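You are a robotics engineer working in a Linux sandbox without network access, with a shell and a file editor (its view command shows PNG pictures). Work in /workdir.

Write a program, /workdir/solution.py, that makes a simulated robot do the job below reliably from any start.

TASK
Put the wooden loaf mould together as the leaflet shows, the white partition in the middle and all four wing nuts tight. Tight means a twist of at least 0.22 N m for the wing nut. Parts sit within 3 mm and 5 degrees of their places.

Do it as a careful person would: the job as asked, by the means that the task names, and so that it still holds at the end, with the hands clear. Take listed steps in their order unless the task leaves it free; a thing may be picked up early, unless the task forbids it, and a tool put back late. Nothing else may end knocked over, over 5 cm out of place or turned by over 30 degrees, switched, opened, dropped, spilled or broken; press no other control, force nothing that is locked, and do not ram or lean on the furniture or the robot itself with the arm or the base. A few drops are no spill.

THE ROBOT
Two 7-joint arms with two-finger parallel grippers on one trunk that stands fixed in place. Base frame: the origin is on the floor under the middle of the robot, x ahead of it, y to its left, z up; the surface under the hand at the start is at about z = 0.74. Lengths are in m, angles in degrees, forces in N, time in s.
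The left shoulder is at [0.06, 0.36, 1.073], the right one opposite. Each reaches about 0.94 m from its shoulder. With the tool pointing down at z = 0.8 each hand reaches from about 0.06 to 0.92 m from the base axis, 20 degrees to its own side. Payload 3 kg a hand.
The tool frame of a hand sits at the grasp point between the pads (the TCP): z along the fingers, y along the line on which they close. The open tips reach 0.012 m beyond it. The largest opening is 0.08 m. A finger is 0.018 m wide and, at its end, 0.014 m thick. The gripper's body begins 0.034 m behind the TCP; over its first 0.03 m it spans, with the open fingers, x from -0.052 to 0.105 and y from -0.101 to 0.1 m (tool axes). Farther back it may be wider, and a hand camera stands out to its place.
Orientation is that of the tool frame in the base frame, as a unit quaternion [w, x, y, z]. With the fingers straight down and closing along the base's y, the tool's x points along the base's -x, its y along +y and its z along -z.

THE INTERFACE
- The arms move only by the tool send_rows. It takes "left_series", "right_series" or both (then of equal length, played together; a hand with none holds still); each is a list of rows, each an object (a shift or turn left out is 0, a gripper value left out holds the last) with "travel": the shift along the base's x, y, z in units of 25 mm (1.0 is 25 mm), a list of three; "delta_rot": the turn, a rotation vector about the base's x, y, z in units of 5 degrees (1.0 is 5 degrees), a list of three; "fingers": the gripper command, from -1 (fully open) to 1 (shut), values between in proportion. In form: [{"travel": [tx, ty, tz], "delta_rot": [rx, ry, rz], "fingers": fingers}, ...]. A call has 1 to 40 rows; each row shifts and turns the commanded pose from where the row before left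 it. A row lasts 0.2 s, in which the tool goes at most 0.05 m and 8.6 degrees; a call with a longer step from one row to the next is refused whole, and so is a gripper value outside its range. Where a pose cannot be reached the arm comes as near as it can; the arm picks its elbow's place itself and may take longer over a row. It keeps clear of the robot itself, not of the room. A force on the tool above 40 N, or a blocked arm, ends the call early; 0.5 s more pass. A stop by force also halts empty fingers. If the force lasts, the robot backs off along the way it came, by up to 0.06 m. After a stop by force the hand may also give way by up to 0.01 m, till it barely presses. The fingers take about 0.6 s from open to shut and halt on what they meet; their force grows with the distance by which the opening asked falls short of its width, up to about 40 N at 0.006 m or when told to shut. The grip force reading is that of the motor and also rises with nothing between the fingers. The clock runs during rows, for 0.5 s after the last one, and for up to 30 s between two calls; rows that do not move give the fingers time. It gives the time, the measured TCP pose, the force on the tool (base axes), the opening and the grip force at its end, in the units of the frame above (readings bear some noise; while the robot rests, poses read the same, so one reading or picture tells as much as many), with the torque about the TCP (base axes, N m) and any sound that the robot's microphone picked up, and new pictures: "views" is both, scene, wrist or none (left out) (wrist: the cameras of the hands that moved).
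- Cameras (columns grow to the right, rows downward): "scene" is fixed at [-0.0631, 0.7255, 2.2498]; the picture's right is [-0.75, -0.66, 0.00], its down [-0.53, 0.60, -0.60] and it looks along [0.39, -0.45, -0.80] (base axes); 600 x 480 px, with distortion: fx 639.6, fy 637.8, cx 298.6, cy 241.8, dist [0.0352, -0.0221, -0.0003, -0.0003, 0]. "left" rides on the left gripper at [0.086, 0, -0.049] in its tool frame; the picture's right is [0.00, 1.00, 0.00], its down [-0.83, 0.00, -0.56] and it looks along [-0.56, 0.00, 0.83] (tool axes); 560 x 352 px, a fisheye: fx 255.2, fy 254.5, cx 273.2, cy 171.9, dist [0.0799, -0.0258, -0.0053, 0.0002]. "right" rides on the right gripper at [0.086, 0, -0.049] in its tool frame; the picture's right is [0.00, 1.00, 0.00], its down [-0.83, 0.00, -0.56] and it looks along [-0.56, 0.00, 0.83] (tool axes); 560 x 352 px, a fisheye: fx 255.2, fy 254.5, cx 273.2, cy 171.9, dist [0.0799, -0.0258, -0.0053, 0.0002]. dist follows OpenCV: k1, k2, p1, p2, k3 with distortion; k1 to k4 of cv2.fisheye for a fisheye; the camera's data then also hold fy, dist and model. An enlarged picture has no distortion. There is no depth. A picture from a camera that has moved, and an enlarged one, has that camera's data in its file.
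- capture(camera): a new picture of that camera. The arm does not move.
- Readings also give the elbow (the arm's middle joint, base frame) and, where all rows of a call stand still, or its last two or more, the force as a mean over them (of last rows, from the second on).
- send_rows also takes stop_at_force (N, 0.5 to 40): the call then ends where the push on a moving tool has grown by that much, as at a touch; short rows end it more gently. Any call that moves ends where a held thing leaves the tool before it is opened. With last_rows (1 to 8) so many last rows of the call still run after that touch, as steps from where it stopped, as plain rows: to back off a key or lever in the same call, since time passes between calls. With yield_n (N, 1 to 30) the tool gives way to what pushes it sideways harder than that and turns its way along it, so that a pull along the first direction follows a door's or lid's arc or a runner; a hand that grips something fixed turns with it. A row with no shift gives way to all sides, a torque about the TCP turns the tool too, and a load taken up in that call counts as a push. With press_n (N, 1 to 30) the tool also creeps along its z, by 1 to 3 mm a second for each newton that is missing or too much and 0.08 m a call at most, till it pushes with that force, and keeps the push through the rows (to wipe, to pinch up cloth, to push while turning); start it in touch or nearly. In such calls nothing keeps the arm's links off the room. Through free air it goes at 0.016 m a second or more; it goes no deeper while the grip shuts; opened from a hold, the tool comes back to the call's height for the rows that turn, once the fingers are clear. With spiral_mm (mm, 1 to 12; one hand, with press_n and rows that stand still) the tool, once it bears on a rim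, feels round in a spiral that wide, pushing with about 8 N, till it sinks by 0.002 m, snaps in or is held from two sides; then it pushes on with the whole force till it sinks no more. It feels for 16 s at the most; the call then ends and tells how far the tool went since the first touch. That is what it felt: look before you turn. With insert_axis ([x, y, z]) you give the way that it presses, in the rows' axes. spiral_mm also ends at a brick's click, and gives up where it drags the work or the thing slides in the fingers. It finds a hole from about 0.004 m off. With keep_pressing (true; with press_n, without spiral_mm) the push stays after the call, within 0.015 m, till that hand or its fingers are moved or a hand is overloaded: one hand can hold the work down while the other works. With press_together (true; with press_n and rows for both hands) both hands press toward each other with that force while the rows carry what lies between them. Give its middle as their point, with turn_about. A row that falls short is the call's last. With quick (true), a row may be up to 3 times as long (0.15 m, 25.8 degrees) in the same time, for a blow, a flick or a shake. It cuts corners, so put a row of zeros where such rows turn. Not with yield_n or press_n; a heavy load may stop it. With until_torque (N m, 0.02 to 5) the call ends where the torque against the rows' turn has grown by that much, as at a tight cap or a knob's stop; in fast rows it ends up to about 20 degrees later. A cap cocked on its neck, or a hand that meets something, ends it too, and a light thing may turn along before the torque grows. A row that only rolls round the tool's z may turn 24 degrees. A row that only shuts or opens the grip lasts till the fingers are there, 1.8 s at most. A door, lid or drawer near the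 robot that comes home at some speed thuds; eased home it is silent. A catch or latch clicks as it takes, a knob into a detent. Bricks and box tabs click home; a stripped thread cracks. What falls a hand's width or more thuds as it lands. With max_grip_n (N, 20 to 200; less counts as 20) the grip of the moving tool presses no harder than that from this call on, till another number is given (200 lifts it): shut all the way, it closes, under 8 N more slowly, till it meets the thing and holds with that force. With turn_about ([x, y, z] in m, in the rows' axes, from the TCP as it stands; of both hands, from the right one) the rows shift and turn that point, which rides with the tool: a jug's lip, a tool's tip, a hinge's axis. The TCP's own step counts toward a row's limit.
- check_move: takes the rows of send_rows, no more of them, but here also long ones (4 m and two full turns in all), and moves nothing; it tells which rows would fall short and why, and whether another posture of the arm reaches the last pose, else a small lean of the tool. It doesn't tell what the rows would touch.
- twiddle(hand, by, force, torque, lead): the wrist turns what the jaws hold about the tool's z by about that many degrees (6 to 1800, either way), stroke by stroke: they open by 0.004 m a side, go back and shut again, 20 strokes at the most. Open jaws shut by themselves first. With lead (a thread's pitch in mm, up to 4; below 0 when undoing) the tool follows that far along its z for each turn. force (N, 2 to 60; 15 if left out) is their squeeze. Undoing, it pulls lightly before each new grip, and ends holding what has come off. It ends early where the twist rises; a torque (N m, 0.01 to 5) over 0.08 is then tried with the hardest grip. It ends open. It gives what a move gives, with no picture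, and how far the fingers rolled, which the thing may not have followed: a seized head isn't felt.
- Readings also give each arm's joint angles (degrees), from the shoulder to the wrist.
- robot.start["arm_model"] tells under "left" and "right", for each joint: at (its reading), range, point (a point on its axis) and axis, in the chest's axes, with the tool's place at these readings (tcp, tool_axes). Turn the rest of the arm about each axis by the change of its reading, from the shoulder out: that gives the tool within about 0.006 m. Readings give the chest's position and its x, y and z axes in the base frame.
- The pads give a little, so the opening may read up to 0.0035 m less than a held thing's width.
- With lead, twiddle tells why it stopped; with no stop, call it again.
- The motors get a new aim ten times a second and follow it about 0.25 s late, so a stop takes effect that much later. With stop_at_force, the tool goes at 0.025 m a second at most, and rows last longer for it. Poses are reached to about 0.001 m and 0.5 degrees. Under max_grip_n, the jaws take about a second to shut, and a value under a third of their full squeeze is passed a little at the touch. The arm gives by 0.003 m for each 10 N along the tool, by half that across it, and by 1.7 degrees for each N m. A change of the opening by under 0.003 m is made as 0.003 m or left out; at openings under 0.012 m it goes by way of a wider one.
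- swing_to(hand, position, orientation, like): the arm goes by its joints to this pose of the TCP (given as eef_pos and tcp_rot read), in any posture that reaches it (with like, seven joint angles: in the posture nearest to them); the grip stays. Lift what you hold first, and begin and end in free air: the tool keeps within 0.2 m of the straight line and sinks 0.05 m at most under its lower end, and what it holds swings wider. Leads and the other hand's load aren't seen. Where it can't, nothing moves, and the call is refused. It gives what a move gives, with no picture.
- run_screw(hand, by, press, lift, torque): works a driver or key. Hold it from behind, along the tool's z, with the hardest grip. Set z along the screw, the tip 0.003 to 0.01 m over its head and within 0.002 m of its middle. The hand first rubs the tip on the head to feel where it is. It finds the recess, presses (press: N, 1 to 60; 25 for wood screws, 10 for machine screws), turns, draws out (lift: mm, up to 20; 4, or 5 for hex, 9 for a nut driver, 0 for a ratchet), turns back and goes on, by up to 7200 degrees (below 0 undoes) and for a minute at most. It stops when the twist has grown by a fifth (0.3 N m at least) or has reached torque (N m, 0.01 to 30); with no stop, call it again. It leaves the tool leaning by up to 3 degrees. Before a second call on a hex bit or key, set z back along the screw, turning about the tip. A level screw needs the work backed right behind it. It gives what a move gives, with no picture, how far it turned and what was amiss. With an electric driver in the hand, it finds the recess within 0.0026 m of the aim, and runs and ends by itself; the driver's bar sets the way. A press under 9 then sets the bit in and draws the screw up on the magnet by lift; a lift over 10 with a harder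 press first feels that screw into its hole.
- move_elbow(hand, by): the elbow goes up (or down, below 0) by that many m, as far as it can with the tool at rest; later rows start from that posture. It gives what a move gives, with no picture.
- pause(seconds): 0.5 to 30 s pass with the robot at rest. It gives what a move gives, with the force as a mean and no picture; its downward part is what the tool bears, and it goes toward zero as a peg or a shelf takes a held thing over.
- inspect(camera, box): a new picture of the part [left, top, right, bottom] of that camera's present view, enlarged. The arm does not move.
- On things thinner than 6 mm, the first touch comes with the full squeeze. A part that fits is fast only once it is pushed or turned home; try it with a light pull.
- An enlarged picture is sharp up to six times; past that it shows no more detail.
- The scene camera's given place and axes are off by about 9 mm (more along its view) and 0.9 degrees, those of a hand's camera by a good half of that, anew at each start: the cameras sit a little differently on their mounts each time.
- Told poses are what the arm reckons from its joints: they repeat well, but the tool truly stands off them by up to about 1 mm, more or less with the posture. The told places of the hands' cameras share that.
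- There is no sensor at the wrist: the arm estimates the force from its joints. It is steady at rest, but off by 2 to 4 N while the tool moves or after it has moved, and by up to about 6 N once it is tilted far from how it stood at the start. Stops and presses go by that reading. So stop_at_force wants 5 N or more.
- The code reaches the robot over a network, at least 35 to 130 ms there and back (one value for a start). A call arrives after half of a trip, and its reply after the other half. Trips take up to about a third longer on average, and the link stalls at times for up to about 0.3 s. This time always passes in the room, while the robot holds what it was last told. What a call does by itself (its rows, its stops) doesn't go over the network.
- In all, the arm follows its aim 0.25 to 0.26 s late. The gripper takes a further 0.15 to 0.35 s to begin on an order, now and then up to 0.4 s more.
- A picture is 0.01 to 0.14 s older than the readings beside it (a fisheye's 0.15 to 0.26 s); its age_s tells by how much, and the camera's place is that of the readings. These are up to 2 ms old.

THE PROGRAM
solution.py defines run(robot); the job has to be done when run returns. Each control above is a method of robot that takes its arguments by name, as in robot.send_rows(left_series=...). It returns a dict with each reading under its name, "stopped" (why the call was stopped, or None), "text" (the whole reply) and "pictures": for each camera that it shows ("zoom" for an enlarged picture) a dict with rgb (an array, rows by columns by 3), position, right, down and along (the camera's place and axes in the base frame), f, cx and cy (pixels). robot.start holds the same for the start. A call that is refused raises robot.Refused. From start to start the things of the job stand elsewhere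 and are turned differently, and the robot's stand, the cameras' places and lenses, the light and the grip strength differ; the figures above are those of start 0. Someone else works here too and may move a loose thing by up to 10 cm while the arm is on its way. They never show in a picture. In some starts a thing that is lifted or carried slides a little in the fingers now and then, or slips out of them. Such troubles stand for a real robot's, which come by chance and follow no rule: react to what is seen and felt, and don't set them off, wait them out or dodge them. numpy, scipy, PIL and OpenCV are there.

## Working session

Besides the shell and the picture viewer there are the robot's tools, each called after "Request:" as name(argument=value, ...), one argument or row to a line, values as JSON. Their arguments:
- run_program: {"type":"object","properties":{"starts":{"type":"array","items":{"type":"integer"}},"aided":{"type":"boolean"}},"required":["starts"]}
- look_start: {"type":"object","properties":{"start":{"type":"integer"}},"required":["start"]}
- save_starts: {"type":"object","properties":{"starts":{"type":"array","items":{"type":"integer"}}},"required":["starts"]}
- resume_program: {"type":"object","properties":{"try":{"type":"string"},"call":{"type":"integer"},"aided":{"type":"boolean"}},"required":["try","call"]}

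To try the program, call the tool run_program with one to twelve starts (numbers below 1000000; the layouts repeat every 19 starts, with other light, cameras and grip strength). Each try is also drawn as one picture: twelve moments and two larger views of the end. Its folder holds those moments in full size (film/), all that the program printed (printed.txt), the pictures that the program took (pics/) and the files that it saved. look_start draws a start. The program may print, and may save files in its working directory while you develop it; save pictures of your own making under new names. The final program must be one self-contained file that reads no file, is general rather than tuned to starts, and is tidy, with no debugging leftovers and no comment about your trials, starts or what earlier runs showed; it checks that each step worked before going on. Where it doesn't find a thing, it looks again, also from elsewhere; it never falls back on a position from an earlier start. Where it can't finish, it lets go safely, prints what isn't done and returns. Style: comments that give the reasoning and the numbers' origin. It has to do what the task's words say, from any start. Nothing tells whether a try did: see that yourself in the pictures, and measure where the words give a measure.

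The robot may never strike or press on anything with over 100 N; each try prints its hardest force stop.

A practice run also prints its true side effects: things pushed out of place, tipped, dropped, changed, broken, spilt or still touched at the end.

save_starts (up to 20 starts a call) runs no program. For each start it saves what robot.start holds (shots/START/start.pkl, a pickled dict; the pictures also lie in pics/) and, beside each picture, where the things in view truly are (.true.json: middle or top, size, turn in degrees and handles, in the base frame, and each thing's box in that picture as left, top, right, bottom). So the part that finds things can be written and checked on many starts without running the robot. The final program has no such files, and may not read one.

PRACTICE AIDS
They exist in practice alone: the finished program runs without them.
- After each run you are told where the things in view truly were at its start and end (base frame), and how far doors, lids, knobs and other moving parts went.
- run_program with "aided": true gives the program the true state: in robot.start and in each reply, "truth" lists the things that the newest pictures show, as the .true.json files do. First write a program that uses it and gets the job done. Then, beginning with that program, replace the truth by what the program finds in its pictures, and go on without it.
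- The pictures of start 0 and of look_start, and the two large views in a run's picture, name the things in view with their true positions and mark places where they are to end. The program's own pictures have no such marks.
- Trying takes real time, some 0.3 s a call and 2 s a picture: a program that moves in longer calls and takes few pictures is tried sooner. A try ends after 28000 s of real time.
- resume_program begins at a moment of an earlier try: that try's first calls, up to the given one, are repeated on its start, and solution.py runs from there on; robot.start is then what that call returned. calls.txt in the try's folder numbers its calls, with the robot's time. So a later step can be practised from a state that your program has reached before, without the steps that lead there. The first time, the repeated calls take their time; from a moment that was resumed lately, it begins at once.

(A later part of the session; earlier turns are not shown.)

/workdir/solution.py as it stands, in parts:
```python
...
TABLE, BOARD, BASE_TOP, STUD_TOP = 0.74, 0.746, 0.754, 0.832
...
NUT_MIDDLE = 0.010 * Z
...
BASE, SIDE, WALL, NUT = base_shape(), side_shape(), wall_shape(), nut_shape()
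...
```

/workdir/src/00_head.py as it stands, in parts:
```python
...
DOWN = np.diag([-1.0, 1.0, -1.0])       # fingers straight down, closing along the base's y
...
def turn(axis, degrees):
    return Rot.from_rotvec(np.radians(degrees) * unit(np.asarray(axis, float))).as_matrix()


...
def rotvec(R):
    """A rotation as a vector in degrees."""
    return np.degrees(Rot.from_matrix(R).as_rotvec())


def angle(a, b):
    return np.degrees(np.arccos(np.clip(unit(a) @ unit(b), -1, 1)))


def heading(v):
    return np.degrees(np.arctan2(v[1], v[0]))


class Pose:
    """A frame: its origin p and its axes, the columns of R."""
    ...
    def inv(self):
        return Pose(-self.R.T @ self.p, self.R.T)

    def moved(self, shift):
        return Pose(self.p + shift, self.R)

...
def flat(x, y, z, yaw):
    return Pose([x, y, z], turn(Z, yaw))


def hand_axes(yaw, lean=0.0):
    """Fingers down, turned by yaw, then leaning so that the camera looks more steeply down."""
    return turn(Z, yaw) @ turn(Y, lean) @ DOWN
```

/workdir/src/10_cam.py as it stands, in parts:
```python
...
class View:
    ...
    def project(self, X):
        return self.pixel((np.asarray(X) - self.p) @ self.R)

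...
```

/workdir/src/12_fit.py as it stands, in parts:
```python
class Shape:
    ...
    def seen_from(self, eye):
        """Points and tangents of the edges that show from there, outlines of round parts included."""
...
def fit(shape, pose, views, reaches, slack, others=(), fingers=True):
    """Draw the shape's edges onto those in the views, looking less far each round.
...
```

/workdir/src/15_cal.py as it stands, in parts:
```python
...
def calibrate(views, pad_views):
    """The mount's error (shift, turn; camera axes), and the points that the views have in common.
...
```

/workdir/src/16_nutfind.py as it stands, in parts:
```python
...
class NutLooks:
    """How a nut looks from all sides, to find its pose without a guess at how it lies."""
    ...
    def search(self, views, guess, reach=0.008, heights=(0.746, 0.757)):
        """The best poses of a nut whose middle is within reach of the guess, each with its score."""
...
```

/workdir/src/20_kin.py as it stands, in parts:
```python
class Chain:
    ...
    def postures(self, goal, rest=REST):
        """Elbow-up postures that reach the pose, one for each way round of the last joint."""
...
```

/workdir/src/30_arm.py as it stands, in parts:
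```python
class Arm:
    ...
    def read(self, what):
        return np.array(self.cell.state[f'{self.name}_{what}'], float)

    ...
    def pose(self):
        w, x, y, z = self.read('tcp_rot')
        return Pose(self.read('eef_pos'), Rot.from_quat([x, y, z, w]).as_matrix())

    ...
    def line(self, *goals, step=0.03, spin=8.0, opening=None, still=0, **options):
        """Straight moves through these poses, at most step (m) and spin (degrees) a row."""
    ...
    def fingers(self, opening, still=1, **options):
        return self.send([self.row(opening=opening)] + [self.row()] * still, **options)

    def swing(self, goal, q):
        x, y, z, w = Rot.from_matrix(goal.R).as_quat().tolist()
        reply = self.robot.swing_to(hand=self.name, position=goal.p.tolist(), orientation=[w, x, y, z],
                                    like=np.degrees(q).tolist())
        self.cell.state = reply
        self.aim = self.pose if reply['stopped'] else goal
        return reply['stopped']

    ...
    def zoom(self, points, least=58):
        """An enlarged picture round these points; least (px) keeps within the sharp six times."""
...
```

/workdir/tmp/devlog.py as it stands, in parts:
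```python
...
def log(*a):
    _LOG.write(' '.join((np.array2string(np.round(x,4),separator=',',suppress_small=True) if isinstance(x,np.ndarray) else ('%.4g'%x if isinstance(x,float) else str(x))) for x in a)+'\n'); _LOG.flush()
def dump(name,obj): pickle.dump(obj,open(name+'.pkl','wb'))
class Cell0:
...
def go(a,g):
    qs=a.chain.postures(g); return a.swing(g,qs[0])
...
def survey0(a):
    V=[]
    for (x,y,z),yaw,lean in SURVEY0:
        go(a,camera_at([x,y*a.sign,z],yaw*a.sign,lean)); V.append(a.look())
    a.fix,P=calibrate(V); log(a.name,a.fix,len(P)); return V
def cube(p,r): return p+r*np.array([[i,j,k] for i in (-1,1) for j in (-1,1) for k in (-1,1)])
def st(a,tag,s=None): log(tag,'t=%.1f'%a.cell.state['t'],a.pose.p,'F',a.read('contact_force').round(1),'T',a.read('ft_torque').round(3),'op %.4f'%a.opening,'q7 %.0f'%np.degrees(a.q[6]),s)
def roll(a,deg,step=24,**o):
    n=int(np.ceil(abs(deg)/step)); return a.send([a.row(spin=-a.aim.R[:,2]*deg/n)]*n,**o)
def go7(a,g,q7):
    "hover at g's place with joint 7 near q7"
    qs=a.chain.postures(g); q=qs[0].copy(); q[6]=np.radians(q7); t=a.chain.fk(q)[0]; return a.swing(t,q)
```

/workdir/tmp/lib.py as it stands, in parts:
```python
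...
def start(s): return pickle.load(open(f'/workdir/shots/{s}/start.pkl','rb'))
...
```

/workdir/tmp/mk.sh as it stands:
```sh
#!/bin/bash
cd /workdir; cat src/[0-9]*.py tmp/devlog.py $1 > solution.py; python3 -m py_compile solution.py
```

View /workdir/tmp/a.png

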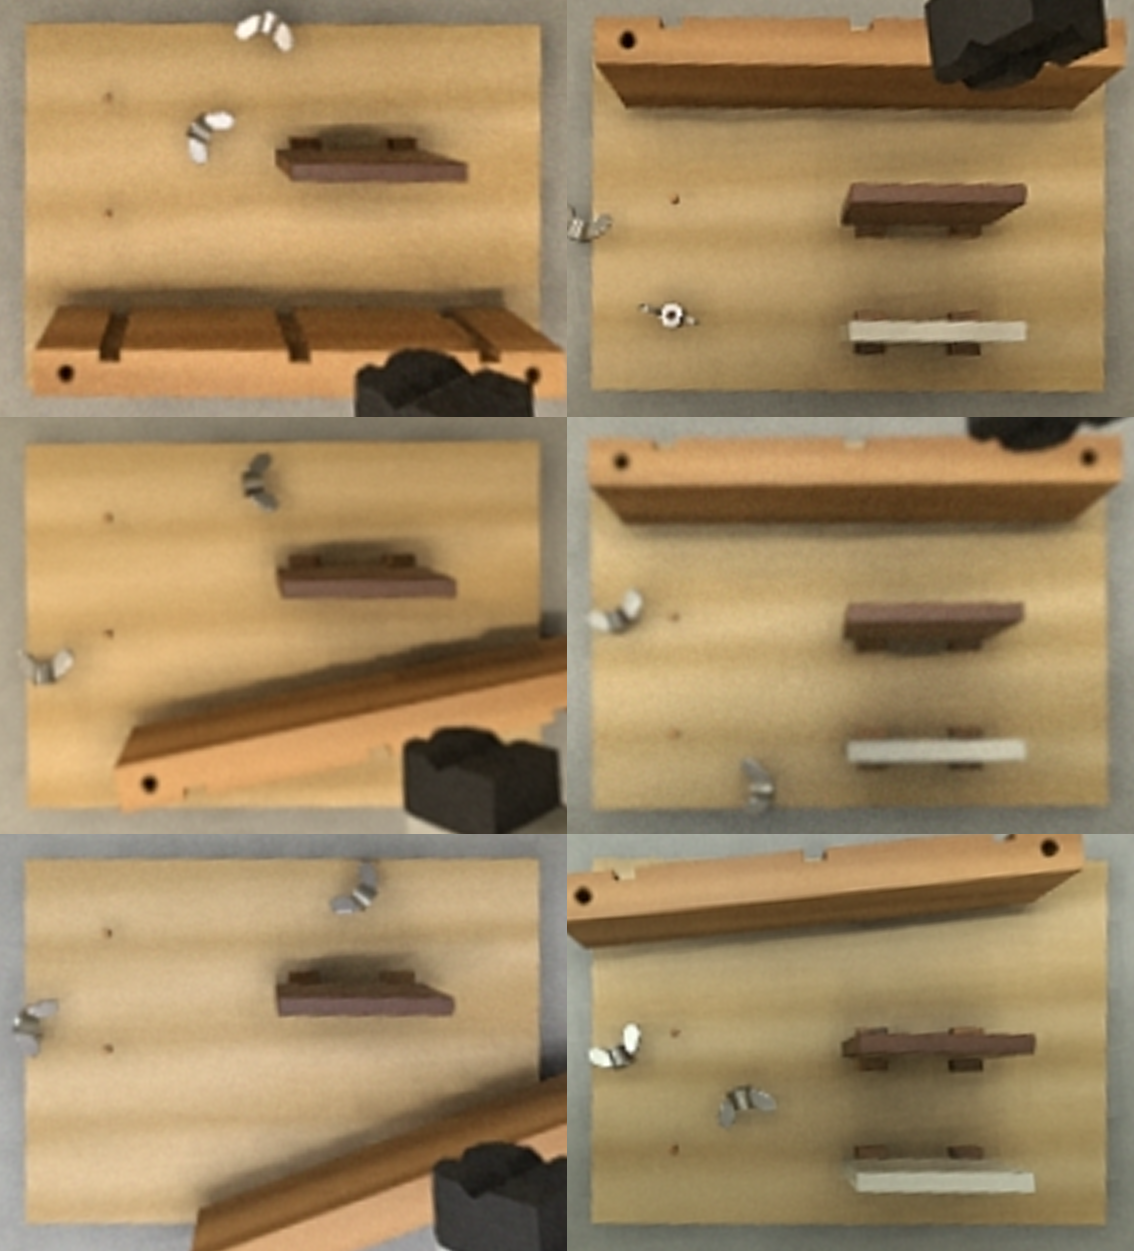

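```bash
cd /workdir; python3 - <<'EOF'
s=open('tmp/devlog.py').read()
s=s.replace("a.fix,P=calibrate(V); log(a.name,a.fix,len(P)); return V","F=[a.zoom(a.pose(np.array([[x,sg*(0.04+y),z] for x in (-.014,.014) for y in (-.008,.02) for z in (-0.016,.018)]))) for sg in (-1,1)]\n    a.fix,P=calibrate(V,F); log(a.name,a.fix,len(P)); return V")
open('tmp/devlog.py','w').write(s)
EOF
cat > tmp/e3.py <<'EOF'
def run(robot):
    c=Cell0(robot); out=[]; L=NutLooks()
    for b in c.arms.values(): go(b,Pose([0.35,0.45*b.sign,1.1],DOWN))
    nuts=[t for t in robot.start['truth'] if t['name']=='wing nut' and 90<t['tilt']<120]
    tall=[flat(*t['centre'],t['yaw'])([[x*t['size'][0]/2,y*t['size'][1]/2,0] for x in np.linspace(-1,1,9) for y in np.linspace(-1,1,5)]) for t in robot.start['truth'] if t['name'][:4] in ('groo','end ','loaf','stud') and 'leaf' not in t['name']]
    tall=np.concatenate(tall)[:,:2]
    t=max(nuts,key=lambda t:np.linalg.norm(tall-t['centre'][:2],axis=1).min()); p=np.array(t['centre']); log(t,np.linalg.norm(tall-t['centre'][:2],axis=1).min())
    a=c.arms['left' if p[1]>0 else 'right']; survey0(a)
    def find(p):
        go7(a,Pose([*p[:2],0.855],DOWN),-150); W=[]
        for i in range(3):
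            if i: roll(a,-110)
            c.state=robot.pause(seconds=0.8); W.append(a.zoom(cube(p,0.024)))
        F=L.search(W,p,0.016); R=[fit(NUT,p_,W,(0.002,0.0012,0.0008,0.0006),np.array([.004,.004,.004,15,15,15])) for p_,_ in F]
        N,sup,_=max(R,key=lambda r:r[1]); log('nut',N(NUT_MIDDLE),'tilt',angle(N.R[:,2],Z),'roll',90-angle(N.R[:,0],Z),sup); out.append(draw_(W[0],N)); return N
    def draw_(v,N):
        img=v.rgb.copy()
        for u in v.project(N(NUT.seen_from(N.inv()(v.p))[0])): cv2.circle(img,(int(u[0]),int(u[1])),1,(0,255,0),-1)
        return img
    def inhand(H,tag):
        c.state=robot.pause(seconds=0.8); v=a.zoom(cube(a.pose(H(NUT_MIDDLE)),0.018)); best=None
        for d in (0,-15,15,-30,30,-45,45,-60,60):
            G=a.pose@H; piv=G(0.015*Z); R=turn(a.pose.R[:,1],d)@G.R; G=Pose(piv-R@(0.015*Z),R)
            r=fit(NUT,G,[v],(0.002,0.0012,0.0008,0.0006),np.array([.002,.002,.002,8,8,8]))
            if best is None or r[1]>best[1]: best=r
        H2=a.pose.inv()@best[0]; log(tag,'inhand',(H2(0.015*Z)-H(0.015*Z))*1000,rotvec(H2.R@H.R.T).round(1),'tilt',angle(best[0].R[:,2],Z),best[1],'op',a.opening); out.append(draw_(v,best[0])); return H2
    for trial,(l1,l2,grip,press) in enumerate(((0,52,20,True),(-22,52,200,False),(0,55,200,False))):
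        N=find(p)
        if angle(N.R[:,2],Z)<30:
            log('upright'); break
        floor=BOARD if N(NUT_MIDDLE)[2]>0.749 else TABLE
        u=np.cross(Z,N.R[:,0]); u*=np.sign(u@N.R[:,2]); R=hand_axes(heading(-u),l1)
        G=N(0.015*Z); low=np.array([0.009 if l1<0 else 0,0,0.0124]); off=R@low
        g=Pose([G[0]-off[0],G[1]-off[1],floor+0.0006-off[2]],R)
        qs=a.chain.postures(g.moved(Z*0.1))
        if not qs: log('no ik'); break
        a.line(a.aim.moved(Z*0.05)); a.swing(g.moved(Z*0.12),qs[0]); a.fingers(0.044); a.line(g.moved(Z*0.006),still=2); s=a.line(g,step=0.002,still=2); st(a,'at',s); log('err',(a.pose.p-g.p)*1000)
        a.fingers(0,still=3,max_grip_n=grip); H=a.pose.inv()@N; a.line(g.moved(Z*0.05)); H=inhand(H,'lifted')
        spot=np.array([0.38,0.04*a.sign,0.86]); yaw=90*a.sign
        a.line(Pose([*g.p[:2],0.9],R)); G2=Pose(spot,hand_axes(yaw,l2)); qs=a.chain.postures(G2); a.swing(G2.moved(0.05*Z),qs[0]); a.line(G2.moved(-0.07*Z)); H=inhand(H,'leaned')
        s=a.line(a.aim.moved(-0.04*Z),step=0.002,stop_at_force=8); st(a,'touch',s); H=inhand(H,'touched')
        if press:
            s=a.line(a.aim.moved(-0.002*Z),still=2); st(a,'pressed',s); H=inhand(H,'pressed')
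            s=a.line(a.aim.moved(0.012*Y*a.sign),step=0.002,still=2); st(a,'dragged',s); H=inhand(H,'dragged')
            a.line(a.aim.moved(0.002*Z))
        p=(a.pose@H)(NUT_MIDDLE); a.fingers(0.06,still=3); a.line(a.aim.moved(0.12*Z)); a.fingers(0.08)
        dump('e3',out)
    find(p); dump('e3',out)
EOF
tmp/mk.sh tmp/e3.py
```

```text
(no output)
```

Request:
run_program(
  starts=[7,3,13,0],
  aided=true,
)

```text
start 7: the program ran to its end; ended at 213 s after 128 calls; force stops 0; side effects: lm nut0 on the floor; picture: runs/012_start7/film.png
truly, at the start (base frame, m): studded base board middle [0.683, 0.004, 0.786], turned -33.0 degrees; grooved side middle [0.688, 0.236, 0.779], turned -169.0 degrees; end wall middle [0.686, 0.311, 0.779], turned -91.0 degrees; grooved side middle [0.653, -0.222, 0.779], turned -4.0 degrees; end wall middle [0.688, -0.301, 0.779], turned -94.0 degrees; loaf partition middle [0.684, -0.371, 0.779], turned -94.0 degrees; wing nut middle [0.504, 0.26, 0.752], turned -173.0 degrees; wing nut middle [0.633, 0.367, 0.752], turned 97.0 degrees; wing nut middle [0.512, -0.279, 0.752], turned -157.0 degrees; wing nut middle [0.587, -0.387, 0.752], turned -92.0 degrees; right mould parts board middle [0.649, -0.294, 0.749], turned -94.0 degrees; left mould parts board middle [0.646, 0.281, 0.749], turned -91.0 degrees
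truly, at the end (base frame, m): studded base board middle [0.683, 0.004, 0.786], turned -33.0 degrees; grooved side middle [0.691, 0.237, 0.779], turned -169.0 degrees; end wall middle [0.687, 0.311, 0.779], turned -91.0 degrees; grooved side middle [0.653, -0.222, 0.779], turned -4.0 degrees; end wall middle [0.688, -0.301, 0.779], turned -94.0 degrees; loaf partition middle [0.684, -0.371, 0.779], turned -94.0 degrees; wing nut middle [0.478, -0.156, 0.006], turned -37.0 degrees; wing nut middle [0.634, 0.367, 0.752], turned 97.0 degrees; wing nut middle [0.512, -0.279, 0.752], turned -157.0 degrees; wing nut middle [0.587, -0.387, 0.752], turned -92.0 degrees; left mould parts board middle [0.647, 0.281, 0.749], turned -91.0 degrees; right mould parts board middle [0.649, -0.294, 0.749], turned -94.0 degrees

start 3: the program ran to its end; ended at 204 s after 128 calls; force stops 0; side effects: lm nut0 on the floor; picture: runs/012_start3/film.png
truly, at the start (base frame, m): studded base board middle [0.715, -0.036, 0.786], turned -93.0 degrees; grooved side middle [0.708, 0.208, 0.779], turned -164.0 degrees; end wall middle [0.675, 0.305, 0.779], turned -94.0 degrees; grooved side middle [0.659, -0.255, 0.779], turned 1.0 degrees; end wall middle [0.717, -0.347, 0.779], turned -95.0 degrees; loaf partition middle [0.711, -0.416, 0.779], turned -95.0 degrees; wing nut middle [0.486, 0.299, 0.752], turned 62.0 degrees; wing nut middle [0.684, 0.365, 0.752], turned -133.0 degrees; wing nut middle [0.539, -0.332, 0.752], turned -153.0 degrees; wing nut middle [0.611, -0.37, 0.752], turned 16.0 degrees; left mould parts board middle [0.633, 0.278, 0.749], turned -94.0 degrees; right mould parts board middle [0.677, -0.338, 0.749], turned -95.0 degrees
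truly, at the end (base frame, m): studded base board middle [0.715, -0.036, 0.786], turned -93.0 degrees; grooved side middle [0.708, 0.208, 0.779], turned -164.0 degrees; end wall middle [0.675, 0.305, 0.779], turned -94.0 degrees; grooved side middle [0.659, -0.255, 0.779], turned 1.0 degrees; end wall middle [0.717, -0.347, 0.779], turned -95.0 degrees; loaf partition middle [0.711, -0.416, 0.779], turned -95.0 degrees; wing nut middle [0.349, -0.484, 0.006], turned 164.0 degrees; wing nut middle [0.684, 0.366, 0.752], turned -133.0 degrees; wing nut middle [0.539, -0.332, 0.752], turned -153.0 degrees; wing nut middle [0.611, -0.37, 0.752], turned 16.0 degrees; left mould parts board middle [0.633, 0.278, 0.749], turned -94.0 degrees

start 13: the program ran to its end; ended at 204 s after 128 calls; force stops 1, the hardest at 40 N; side effects: none; picture: runs/012_start13/film.png
truly, at the start (base frame, m): studded base board middle [0.678, 0.002, 0.786], turned -10.0 degrees; grooved side middle [0.604, 0.239, 0.779], turned 176.0 degrees; end wall middle [0.725, 0.356, 0.779], turned -96.0 degrees; grooved side middle [0.615, -0.192, 0.779], turned 5.0 degrees; end wall middle [0.662, -0.265, 0.779], turned -85.0 degrees; loaf partition middle [0.668, -0.335, 0.779], turned -85.0 degrees; wing nut middle [0.637, 0.385, 0.752], turned 58.0 degrees; wing nut middle [0.786, 0.39, 0.752], turned 133.0 degrees; wing nut middle [0.509, -0.292, 0.752], turned 82.0 degrees; wing nut middle [0.523, -0.337, 0.756], turned -10.0 degrees; right mould parts board middle [0.621, -0.264, 0.749], turned -85.0 degrees; left mould parts board middle [0.682, 0.33, 0.749], turned -96.0 degrees
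truly, at the end (base frame, m): studded base board middle [0.678, 0.002, 0.786], turned -10.0 degrees; grooved side middle [0.604, 0.239, 0.779], turned 176.0 degrees; end wall middle [0.725, 0.356, 0.779], turned -96.0 degrees; grooved side middle [0.616, -0.192, 0.779], turned 5.0 degrees; end wall middle [0.662, -0.265, 0.779], turned -85.0 degrees; loaf partition middle [0.668, -0.335, 0.779], turned -85.0 degrees; wing nut middle [0.637, 0.385, 0.752], turned 58.0 degrees; wing nut middle [0.786, 0.39, 0.752], turned 133.0 degrees; wing nut middle [0.507, -0.29, 0.752], turned 80.0 degrees; wing nut middle [0.523, -0.337, 0.756], turned -10.0 degrees; right mould parts board middle [0.622, -0.264, 0.749], turned -85.0 degrees

start 0: the program ran to its end; ended at 201 s after 128 calls; force stops 0; side effects: none; picture: runs/012_start0/film.png
truly, at the start (base frame, m): studded base board middle [0.628, -0.056, 0.786], turned -35.0 degrees; grooved side middle [0.619, 0.203, 0.779], turned -7.0 degrees; end wall middle [0.671, 0.299, 0.779], turned -97.0 degrees; grooved side middle [0.64, -0.276, 0.779], turned -6.0 degrees; end wall middle [0.671, -0.357, 0.779], turned -96.0 degrees; loaf partition middle [0.663, -0.427, 0.779], turned -96.0 degrees; wing nut middle [0.751, 0.263, 0.752], turned 167.0 degrees; wing nut middle [0.664, 0.386, 0.749], turned -172.0 degrees; wing nut middle [0.495, -0.311, 0.752], turned -62.0 degrees; wing nut middle [0.741, -0.371, 0.752], turned -90.0 degrees; right mould parts board middle [0.632, -0.348, 0.749], turned -96.0 degrees; left mould parts board middle [0.627, 0.274, 0.749], turned -97.0 degrees
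truly, at the end (base frame, m): studded base board middle [0.628, -0.056, 0.786], turned -35.0 degrees; grooved side middle [0.619, 0.203, 0.779], turned -7.0 degrees; end wall middle [0.674, 0.299, 0.779], turned -97.0 degrees; grooved side middle [0.64, -0.276, 0.779], turned -6.0 degrees; end wall middle [0.671, -0.357, 0.779], turned -96.0 degrees; loaf partition middle [0.663, -0.427, 0.779], turned -96.0 degrees; wing nut middle [0.752, 0.263, 0.752], turned 167.0 degrees; wing nut middle [0.664, 0.387, 0.749], turned -172.0 degrees; wing nut middle [0.495, -0.311, 0.752], turned -62.0 degrees; wing nut middle [0.741, -0.371, 0.752], turned -90.0 degrees; left mould parts board middle [0.627, 0.274, 0.749], turned -97.0 degrees
```

```bash
cd /workdir; ls; ls src tmp runs; for s in 7 3 13 0; do echo "== $s"; cat runs/012_start$s/log.txt; done; cat tmp/e3.py
```

```text
__pycache__
pics
runs
shots
solution.py
src
start0
tmp
runs:
002_start1
003_start1
004_start4
005_start4
006_start23
006_start4
006_start42
007_start0
007_start10
007_start11
007_start12
007_start13
007_start14
007_start18
007_start2
007_start5
007_start6
007_start8
007_start9
008_start15
008_start18
008_start8
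009_start15
009_start18
009_start8
010_start13
010_start16
010_start17
010_start18
011_start16
011_start17
011_start3
011_start7
012_start0
012_start13
012_start3
012_start7

src:
00_head.py
10_cam.py
12_fit.py
13_parts.py
15_cal.py
16_nutfind.py
20_kin.py
30_arm.py

tmp:
a.png
b.png
cam_old.py
dev0.py
devlog.py
e1.py
e2.py
e3.py
fix4r.npy
fixes.pkl
kin_old.py
lib.py
mk.sh
mont.py
nutdata.pkl
nutposes.pkl
scenes0.png
scenes1.png
scenes2.png
stud15.png
stud18.png
stud8.png
t1.py
t10.py
t11.py
t12.py
t13.py
t14.py
t15.py
t16.py
t17.py
t18.py
t19.py
t1b.py
t2.py
t20.py
t21.py
t22.py
t23.py
t2b.py
t3.py
t4.py
t5.py
t6.py
t7.py
t8.py
t9.py
== 7
{'name': 'wing nut', 'centre': [0.504, 0.26, 0.752], 'size': [0.036, 0.015, 0.02], 'yaw': -173.0, 'tilt': 98, 'foot_top_z': [0.739, 0.765]} 0.06215
left [-0.0018, 0.    ,-0.013 , 0.0017,-0.0004,-0.0069] 664
nut [0.5046,0.2601,0.7522] tilt 98.15 roll -13.19 0.7411
at t=62.0 [0.5043,0.2645,0.7645] F [-3.9,-1.9,12.7] T [ 0.07,-0.17, 0.15] op 0.0433 q7 -66 None
err [ 0.1501,-0.5695, 5.5   ]
lifted inhand [-0.9179, 0.2936,-0.1159] [-0.5,-8.1,-1.2] tilt 106.3 0.4263 op 0.0338
leaned inhand [-0.4413, 0.0631,-0.9996] [-3.7, 9.6,-0.2] tilt 44.64 0.662 op 0.0338
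touch t=80.7 [0.3797,0.0405,0.7497] F [ 1.2, 1.1,-1.4] T [0.08,0.12,0.02] op 0.0338 q7 9 None
touched inhand [ 0.2673,-0.0602,-0.1578] [-0.7,-0.6,-0.7] tilt 45.23 0.6617 op 0.0338
pressed t=83.5 [0.3797,0.0403,0.748 ] F [ 1. , 1.2,-1.2] T [0.11,0.21,0.02] op 0.0338 q7 9 None
pressed inhand [ 0.1053,-0.0087,-0.0634] [-0.1,-0. ,-0.1] tilt 45.24 0.6601 op 0.0338
dragged t=87.3 [0.3801,0.052 ,0.7483] F [ 1.4, 1.6,-2.4] T [-0.14, 0.01,-0.12] op 0.0338 q7 9 None
dragged inhand [ 0.0791,-0.0405,-0.0273] [-0.2,-0.2,-0.2] tilt 45.45 0.6645 op 0.0338
nut [0.3885,0.0677,0.7569] tilt 81.81 roll 57.15 0.2001
at t=125.2 [0.3867,0.0686,0.7618] F [0.7,1.4,1. ] T [-0.21, 0.23,-0.02] op 0.0450 q7 115 None
err [-0.4447, 0.1528, 0.3315]
lifted inhand [ 0.0121,-0.1655, 0.0121] [ -0.5,-30.1, -0.3] tilt 111.2 0.357 op 0
leaned inhand [-0.1174, 0.5906,-0.2873] [1.5,0.9,1.3] tilt 39.18 0.4878 op 0
touch t=142.9 [0.3802,0.0396,0.7498] F [ 0.2,-0.3,-0.8] T [ 0.02, 0.2 ,-0.01] op 0.0000 q7 16 None
touched inhand [-0.059 , 0.0662,-0.0088] [-0.4,-0. , 0.2] tilt 39.18 0.5114 op 0
nut [0.3914,0.0534,0.7571] tilt 115.2 roll 49.03 0.182
at t=176.0 [0.3868,0.0539,0.7594] F [ 0.2, 0.4,-0.5] T [-0.07, 0.07, 0.16] op 0.0439 q7 20 None
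err [-0.0904, 0.0588, 0.4   ]
lifted inhand [-0.2445,-0.1159,-0.0125] [ -1.3,-30.3, -0.2] tilt 139.6 0.2264 op 0
leaned inhand [-0.3674,-0.5422, 0.0119] [-0.6,-1. ,-0.7] tilt 95.67 0.233 op 0
touch t=192.9 [0.3802,0.0399,0.7505] F [ 0.9, 0.6,-2.5] T [-0.09, 0.19, 0.02] op 0.0000 q7 6 None
touched inhand [-0.1609,-0.4934,-0.0012] [-0.5,-0.5, 0.1] tilt 96.18 0.2802 op 0
nut [0.3882,0.0563,0.7585] tilt 112.9 roll 48.9 0.1751
== 3
{'name': 'wing nut', 'centre': [0.486, 0.299, 0.752], 'size': [0.036, 0.015, 0.02], 'yaw': 62.0, 'tilt': 116, 'foot_top_z': [0.741, 0.763]} 0.1438
left [-0.0036, 0.0045, 0.0018, 0.0039,-0.004 ,-0.0036] 455
nut [0.4863,0.299 ,0.7518] tilt 116.6 roll 1.129 0.5883
at t=59.1 [0.4905,0.2973,0.7593] F [-1.6, 0.7, 0.1] T [ 0.08,-0.28,-0.06] op 0.0439 q7 -189 None
err [0.1881,0.2995,0.3   ]
lifted inhand [-0.2504,-0.1637,-0.6792] [1. ,4.9,0.6] tilt 111.7 0.7244 op 0.0347
leaned inhand [-0.2155, 0.0079, 0.1418] [ 0.1,-0.1, 0. ] tilt 60.1 0.737 op 0.0347
touch t=80.2 [0.3804,0.0396,0.75  ] F [-2.2,-0.6,-0.7] T [ 0.09,-0.23, 0.18] op 0.0347 q7 7 None
touched inhand [ 0.3227,-0.0167,-0.2099] [ 0. ,-0.2, 0.1] tilt 60.29 0.7368 op 0.0347
pressed t=82.9 [0.3803,0.0397,0.748 ] F [-2.1,-0.9,-0.8] T [ 0.02,-0.21, 0.27] op 0.0347 q7 7 None
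pressed inhand [-0.2917, 0.0025, 0.1529] [ 0. , 0.5,-0. ] tilt 59.84 0.7388 op 0.0347
dragged t=86.6 [0.3798,0.0515,0.7475] F [-1.7,-0.2,-0.1] T [0.08,0.02,0.29] op 0.0347 q7 7 None
dragged inhand [ 0.1822, 0.0199,-0.0973] [ 0.2,-0.4, 0.2] tilt 60.22 0.7395 op 0.0347
nut [0.3738,0.0644,0.7494] tilt 117.4 roll -59.42 0.2742
at t=118.6 [0.3765,0.0617,0.761 ] F [-0.3,-0.5, 0.2] T [0.08,0.03,0.14] op 0.0442 q7 -131 None
err [-0.2083, 0.2299,-0.4685]
lifted inhand [-0.4524, 0.1943,-0.2946] [  0.8,-61.1,  1.1] tilt 126.3 0.2459 op 0
leaned inhand [-0.5342, 0.4481, 0.6204] [ 2.1,13.2, 2.3] tilt 105.9 0.1314 op 0
touch t=135.9 [0.38  ,0.0403,0.7501] F [-0.6,-0.8, 0.4] T [0.37,0.09,0.24] op 0.0000 q7 7 None
touched inhand [-0.4079,-0.1083, 0.5815] [1. ,0. ,2.6] tilt 108 0.1778 op 0
nut [0.3953,0.0451,0.756 ] tilt 109 roll 54.75 0.2465
at t=168.1 [0.3904,0.0465,0.759 ] F [ 0.2, 0.7,-0.1] T [ 0.11,-0.1 , 0.11] op 0.0435 q7 12 None
err [-0.3499, 0.0976, 0.    ]
lifted inhand [0.9378,0.5302,0.1011] [  1.1,-40.8,  1.8] tilt 141.1 0.293 op 0
leaned inhand [ 0.4112,-0.2014, 0.9637] [ 0.2,30. ,-0.5] tilt 69.29 0.2982 op 0
touch t=184.6 [0.3801,0.0397,0.7494] F [-2.3,-0.3,-0.4] T [ 0.31,-0.03, 0.1 ] op 0.0000 q7 6 None
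touched inhand [0.0708,0.1209,0.7902] [-1.8,12.9, 0. ] tilt 58.68 0.4249 op 0
nut [0.3911,0.052 ,0.7559] tilt 112.8 roll 56.92 0.2242
== 13
{'name': 'wing nut', 'centre': [0.509, -0.292, 0.752], 'size': [0.036, 0.015, 0.02], 'yaw': 82.0, 'tilt': 116, 'foot_top_z': [0.741, 0.763]} 0.07946
right [-0.0027, 0.0029, 0.0076,-0.0049,-0.0066,-0.0042] 393
nut [ 0.509 ,-0.2923, 0.7518] tilt 116.8 roll 0.3171 0.6857
at t=62.5 [ 0.5161,-0.2915, 0.7726] F [-8. ,-1.3,30.6] T [ 2.59,-0.28, 0.59] op 0.0440 q7 -164 None
err [ 2.7146, 1.4832,13.6   ]
lifted inhand [-0.0273,-0.0377,-0.4582] [-0.1,15.7,-0.2] tilt 102 0.1084 op 0.0003
leaned inhand [-0.3042,-0.5222,-0.3298] [ -0. ,-14.6, -0.2] tilt 64.35 0.08388 op 0.0003
touch t=82.5 [ 0.3799,-0.0395, 0.7507] F [-0.6,-0.2,-2.1] T [-0.02,-0.22,-0.05] op 0.0003 q7 7 None
touched inhand [-0.127 , 0.195 ,-0.4503] [-1.8,45.9, 0.3] tilt 18.56 0.0761 op 0.0003
pressed t=85.4 [ 0.3801,-0.0395, 0.7479] F [ 0. , 0.1,-2.6] T [-0.05,-0.1 ,-0.04] op 0.0003 q7 7 None
pressed inhand [ 0.0848, 0.5139,-0.1304] [ -0.7,-29.9,  1.4] tilt 48.33 0.0835 op 0.0003
dragged t=89.2 [ 0.3801,-0.0519, 0.7482] F [-0.9,-0.2,-2.1] T [-0.02,-0.11,-0.18] op 0.0003 q7 6 None
dragged inhand [ 0.0139, 0.2318,-0.3244] [ -1. ,-29.3,  0.7] tilt 77.51 0.08693 op 0.0003
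nut [ 0.3958,-0.0297, 0.7482] tilt 151.2 roll -22.34 0.2008
at t=119.5 [ 0.3987,-0.0291, 0.7554] F [-0.1, 0.2,-2.3] T [ 0.  ,-0.14,-0.01] op 0.0451 q7 115 None
err [ 0.2448,-0.193 ,-0.0685]
lifted inhand [ 0.391 ,-0.5821, 0.273 ] [ -1.1,-30.6,  0.5] tilt 155.4 0.2148 op 0
leaned inhand [ 0.3928,-0.6351,-0.0054] [0.7,1.8,1.1] tilt 113.4 0.1863 op 0
touch t=137.3 [ 0.3802,-0.0399, 0.7501] F [-0.5, 1.5,-1.7] T [-0.16,-0.13,-0.09] op 0.0000 q7 16 None
touched inhand [ 0.0793,-0.507 , 0.09  ] [1.7,0.8,2.9] tilt 114 0.2465 op 0
nut [ 0.385 ,-0.015 , 0.7463] tilt 49.63 roll 44.29 0.2016
at t=167.8 [ 0.3828,-0.0184, 0.7534] F [ 0.2,-0.3,-1.5] T [-0.09, 0.07,-0.05] op 0.0435 q7 -46 None
err [ 0.0209,-0.3485, 0.4   ]
lifted inhand [ 0.0064,-0.4458,-0.2282] [ -0.3,-59.4, -1.6] tilt 92.52 0.2361 op 0
leaned inhand [-0.0266, 0.2601, 0.3345] [ -0.5,-30.3,  0.7] tilt 73.3 0.2968 op 0
touch t=184.6 [ 0.3804,-0.0401, 0.7501] F [-1.3,-0.8,-2. ] T [ 0.12,-0.15,-0.16] op 0.0000 q7 5 None
touched inhand [-0.4267, 0.4002,-0.7744] [ -1.4,-14.8,  2.6] tilt 85.38 0.323 op 0
nut [ 0.3709,-0.0261, 0.7554] tilt 101.9 roll 60.86 0.1842
== 0
{'name': 'wing nut', 'centre': [0.751, 0.263, 0.752], 'size': [0.036, 0.015, 0.02], 'yaw': 167.0, 'tilt': 98, 'foot_top_z': [0.74, 0.764]} 0.0441
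left [-0.0052, 0.0022, 0.0032, 0.0072, 0.0058, 0.0018] 666
nut [0.7511,0.2632,0.7523] tilt 98.1 roll 9.982 0.6857
at t=57.2 [0.7544,0.2666,0.7747] F [-4.1,-1.6,30.6] T [0.82,1.16,0.05] op 0.0440 q7 -93 None
err [ 2.2556,-1.4093,15.7   ]
lifted inhand [0.1135,0.2887,0.0174] [ 1.1,58.9, 0.6] tilt 39.99 0.05499 op 0
leaned inhand [-0.3236,-0.0712,-0.7145] [  0.3,-44.1, -0.5] tilt 32.24 0.06467 op 0
touch t=75.8 [0.3799,0.0398,0.7546] F [0.3,1.5,0.4] T [ 0.47,-0.48,-0.13] op 0.0000 q7 10 stopped in row 20 (left hand): the force on the tool changed by as much as was asked; the commanded pose now lies on the row's line, as far along as the tool got
touched inhand [0.2583,0.8875,0.038 ] [  0.5,-30.1,  0.3] tilt 62.37 0.07825 op 0
pressed t=78.5 [0.3799,0.0397,0.7546] F [-0.9, 2.1, 6.8] T [ 0.47,-0.45,-0.14] op 0.0000 q7 10 None
pressed inhand [ 0.4567,-0.1593, 0.3766] [  0.4,-29.9, -1.5] tilt 92.12 0.09945 op 0
dragged t=82.2 [0.3804,0.0497,0.7545] F [-0.8,-2.5, 3.9] T [ 0.14,-0.62,-0.04] op 0.0000 q7 9 None
dragged inhand [-0.2247, 0.087 ,-0.762 ] [ -1.1,-43.1,  0.3] tilt 135.1 0.1093 op 0
nut [0.3704,0.0394,0.7512] tilt 103.8 roll -71.59 0.2732
at t=113.8 [0.3676,0.0372,0.762 ] F [ 0.7,-0.4, 2. ] T [0.  ,0.14,0.15] op 0.0446 q7 -166 None
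err [-0.1366, 0.307 , 0.5315]
lifted inhand [0.5594,0.0219,0.3355] [  2.6,-42.9, -0.1] tilt 130.1 0.292 op 0
leaned inhand [ 0.4433,-0.3086, 0.0107] [ 1.5, 2. ,-0. ] tilt 83.1 0.1609 op 0
touch t=132.7 [0.3798,0.0402,0.7545] F [-1.1, 4.1, 1.9] T [ 0.41,-0.35,-0.08] op 0.0000 q7 8 stopped in row 20 (left hand): the force on the tool changed by as much as was asked; the commanded pose now lies on the row's line, as far along as the tool got
touched inhand [ 0.0959, 0.6196,-0.1514] [-2.6,-1.1,-0.7] tilt 82.31 0.1677 op 0
nut [0.3703,0.0361,0.7518] tilt 117.1 roll -59.98 0.2758
at t=163.7 [0.3713,0.032 ,0.7594] F [ 1.8, 0.4,-0.1] T [-0.07, 0.09, 0.36] op 0.0440 q7 -138 None
err [0.4784,0.3684,0.4   ]
lifted inhand [-0.1278, 0.2774,-0.24  ] [ -1. ,-15.6, -0.2] tilt 122.5 0.1609 op 0
leaned inhand [-0.3495, 0.8964,-1.1604] [-3.4,16.2, 1.1] tilt 84.38 0.1556 op 0
touch t=182.0 [0.3799,0.0404,0.7561] F [0.3,1.4,1.6] T [ 0.49,-0.46,-0.06] op 0.0000 q7 6 stopped in row 20 (left hand): the force on the tool changed by as much as was asked; the commanded pose now lies on the row's line, as far along as the tool got
touched inhand [-0.081 , 0.7604,-0.175 ] [-1.2, 0.3, 0.8] tilt 84.29 0.2274 op 0
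nut [0.3708,0.0405,0.7481] tilt 100.5 roll -74.13 0.2854
def run(robot):
    c=Cell0(robot); out=[]; L=NutLooks()
    for b in c.arms.values(): go(b,Pose([0.35,0.45*b.sign,1.1],DOWN))
    nuts=[t for t in robot.start['truth'] if t['name']=='wing nut' and 90<t['tilt']<120]
    tall=[flat(*t['centre'],t['yaw'])([[x*t['size'][0]/2,y*t['size'][1]/2,0] for x in np.linspace(-1,1,9) for y in np.linspace(-1,1,5)]) for t in robot.start['truth'] if t['name'][:4] in ('groo','end ','loaf','stud') and 'leaf' not in t['name']]
    tall=np.concatenate(tall)[:,:2]
    t=max(nuts,key=lambda t:np.linalg.norm(tall-t['centre'][:2],axis=1).min()); p=np.array(t['centre']); log(t,np.linalg.norm(tall-t['centre'][:2],axis=1).min())
    a=c.arms['left' if p[1]>0 else 'right']; survey0(a)
    def find(p):
        go7(a,Pose([*p[:2],0.855],DOWN),-150); W=[]
        for i in range(3):
            if i: roll(a,-110)
            c.state=robot.pause(seconds=0.8); W.append(a.zoom(cube(p,0.024)))
        F=L.search(W,p,0.016); R=[fit(NUT,p_,W,(0.002,0.0012,0.0008,0.0006),np.array([.004,.004,.004,15,15,15])) for p_,_ in F]
        N,sup,_=max(R,key=lambda r:r[1]); log('nut',N(NUT_MIDDLE),'tilt',angle(N.R[:,2],Z),'roll',90-angle(N.R[:,0],Z),sup); out.append(draw_(W[0],N)); return N
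    def draw_(v,N):
        img=v.rgb.copy()
        for u in v.project(N(NUT.seen_from(N.inv()(v.p))[0])): cv2.circle(img,(int(u[0]),int(u[1])),1,(0,255,0),-1)
        return img
    def inhand(H,tag):
        c.state=robot.pause(seconds=0.8); v=a.zoom(cube(a.pose(H(NUT_MIDDLE)),0.018)); best=None
        for d in (0,-15,15,-30,30,-45,45,-60,60):
            G=a.pose@H; piv=G(0.015*Z); R=turn(a.pose.R[:,1],d)@G.R; G=Pose(piv-R@(0.015*Z),R)
            r=fit(NUT,G,[v],(0.002,0.0012,0.0008,0.0006),np.array([.002,.002,.002,8,8,8]))
            if best is None or r[1]>best[1]: best=r
        H2=a.pose.inv()@best[0]; log(tag,'inhand',(H2(0.015*Z)-H(0.015*Z))*1000,rotvec(H2.R@H.R.T).round(1),'tilt',angle(best[0].R[:,2],Z),best[1],'op',a.opening); out.append(draw_(v,best[0])); return H2
    for trial,(l1,l2,grip,press) in enumerate(((0,52,20,True),(-22,52,200,False),(0,55,200,False))):
        N=find(p)
        if angle(N.R[:,2],Z)<30:
            log('upright'); break
        floor=BOARD if N(NUT_MIDDLE)[2]>0.749 else TABLE
        u=np.cross(Z,N.R[:,0]); u*=np.sign(u@N.R[:,2]); R=hand_axes(heading(-u),l1)
        G=N(0.015*Z); low=np.array([0.009 if l1<0 else 0,0,0.0124]); off=R@low
        g=Pose([G[0]-off[0],G[1]-off[1],floor+0.0006-off[2]],R)
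        qs=a.chain.postures(g.moved(Z*0.1))
        if not qs: log('no ik'); break
        a.line(a.aim.moved(Z*0.05)); a.swing(g.moved(Z*0.12),qs[0]); a.fingers(0.044); a.line(g.moved(Z*0.006),still=2); s=a.line(g,step=0.002,still=2); st(a,'at',s); log('err',(a.pose.p-g.p)*1000)
        a.fingers(0,still=3,max_grip_n=grip); H=a.pose.inv()@N; a.line(g.moved(Z*0.05)); H=inhand(H,'lifted')
        spot=np.array([0.38,0.04*a.sign,0.86]); yaw=90*a.sign
        a.line(Pose([*g.p[:2],0.9],R)); G2=Pose(spot,hand_axes(yaw,l2)); qs=a.chain.postures(G2); a.swing(G2.moved(0.05*Z),qs[0]); a.line(G2.moved(-0.07*Z)); H=inhand(H,'leaned')
        s=a.line(a.aim.moved(-0.04*Z),step=0.002,stop_at_force=8); st(a,'touch',s); H=inhand(H,'touched')
        if press:
            s=a.line(a.aim.moved(-0.002*Z),still=2); st(a,'pressed',s); H=inhand(H,'pressed')
            s=a.line(a.aim.moved(0.012*Y*a.sign),step=0.002,still=2); st(a,'dragged',s); H=inhand(H,'dragged')
            a.line(a.aim.moved(0.002*Z))
        p=(a.pose@H)(NUT_MIDDLE); a.fingers(0.06,still=3); a.line(a.aim.moved(0.12*Z)); a.fingers(0.08)
        dump('e3',out)
    find(p); dump('e3',out)
```

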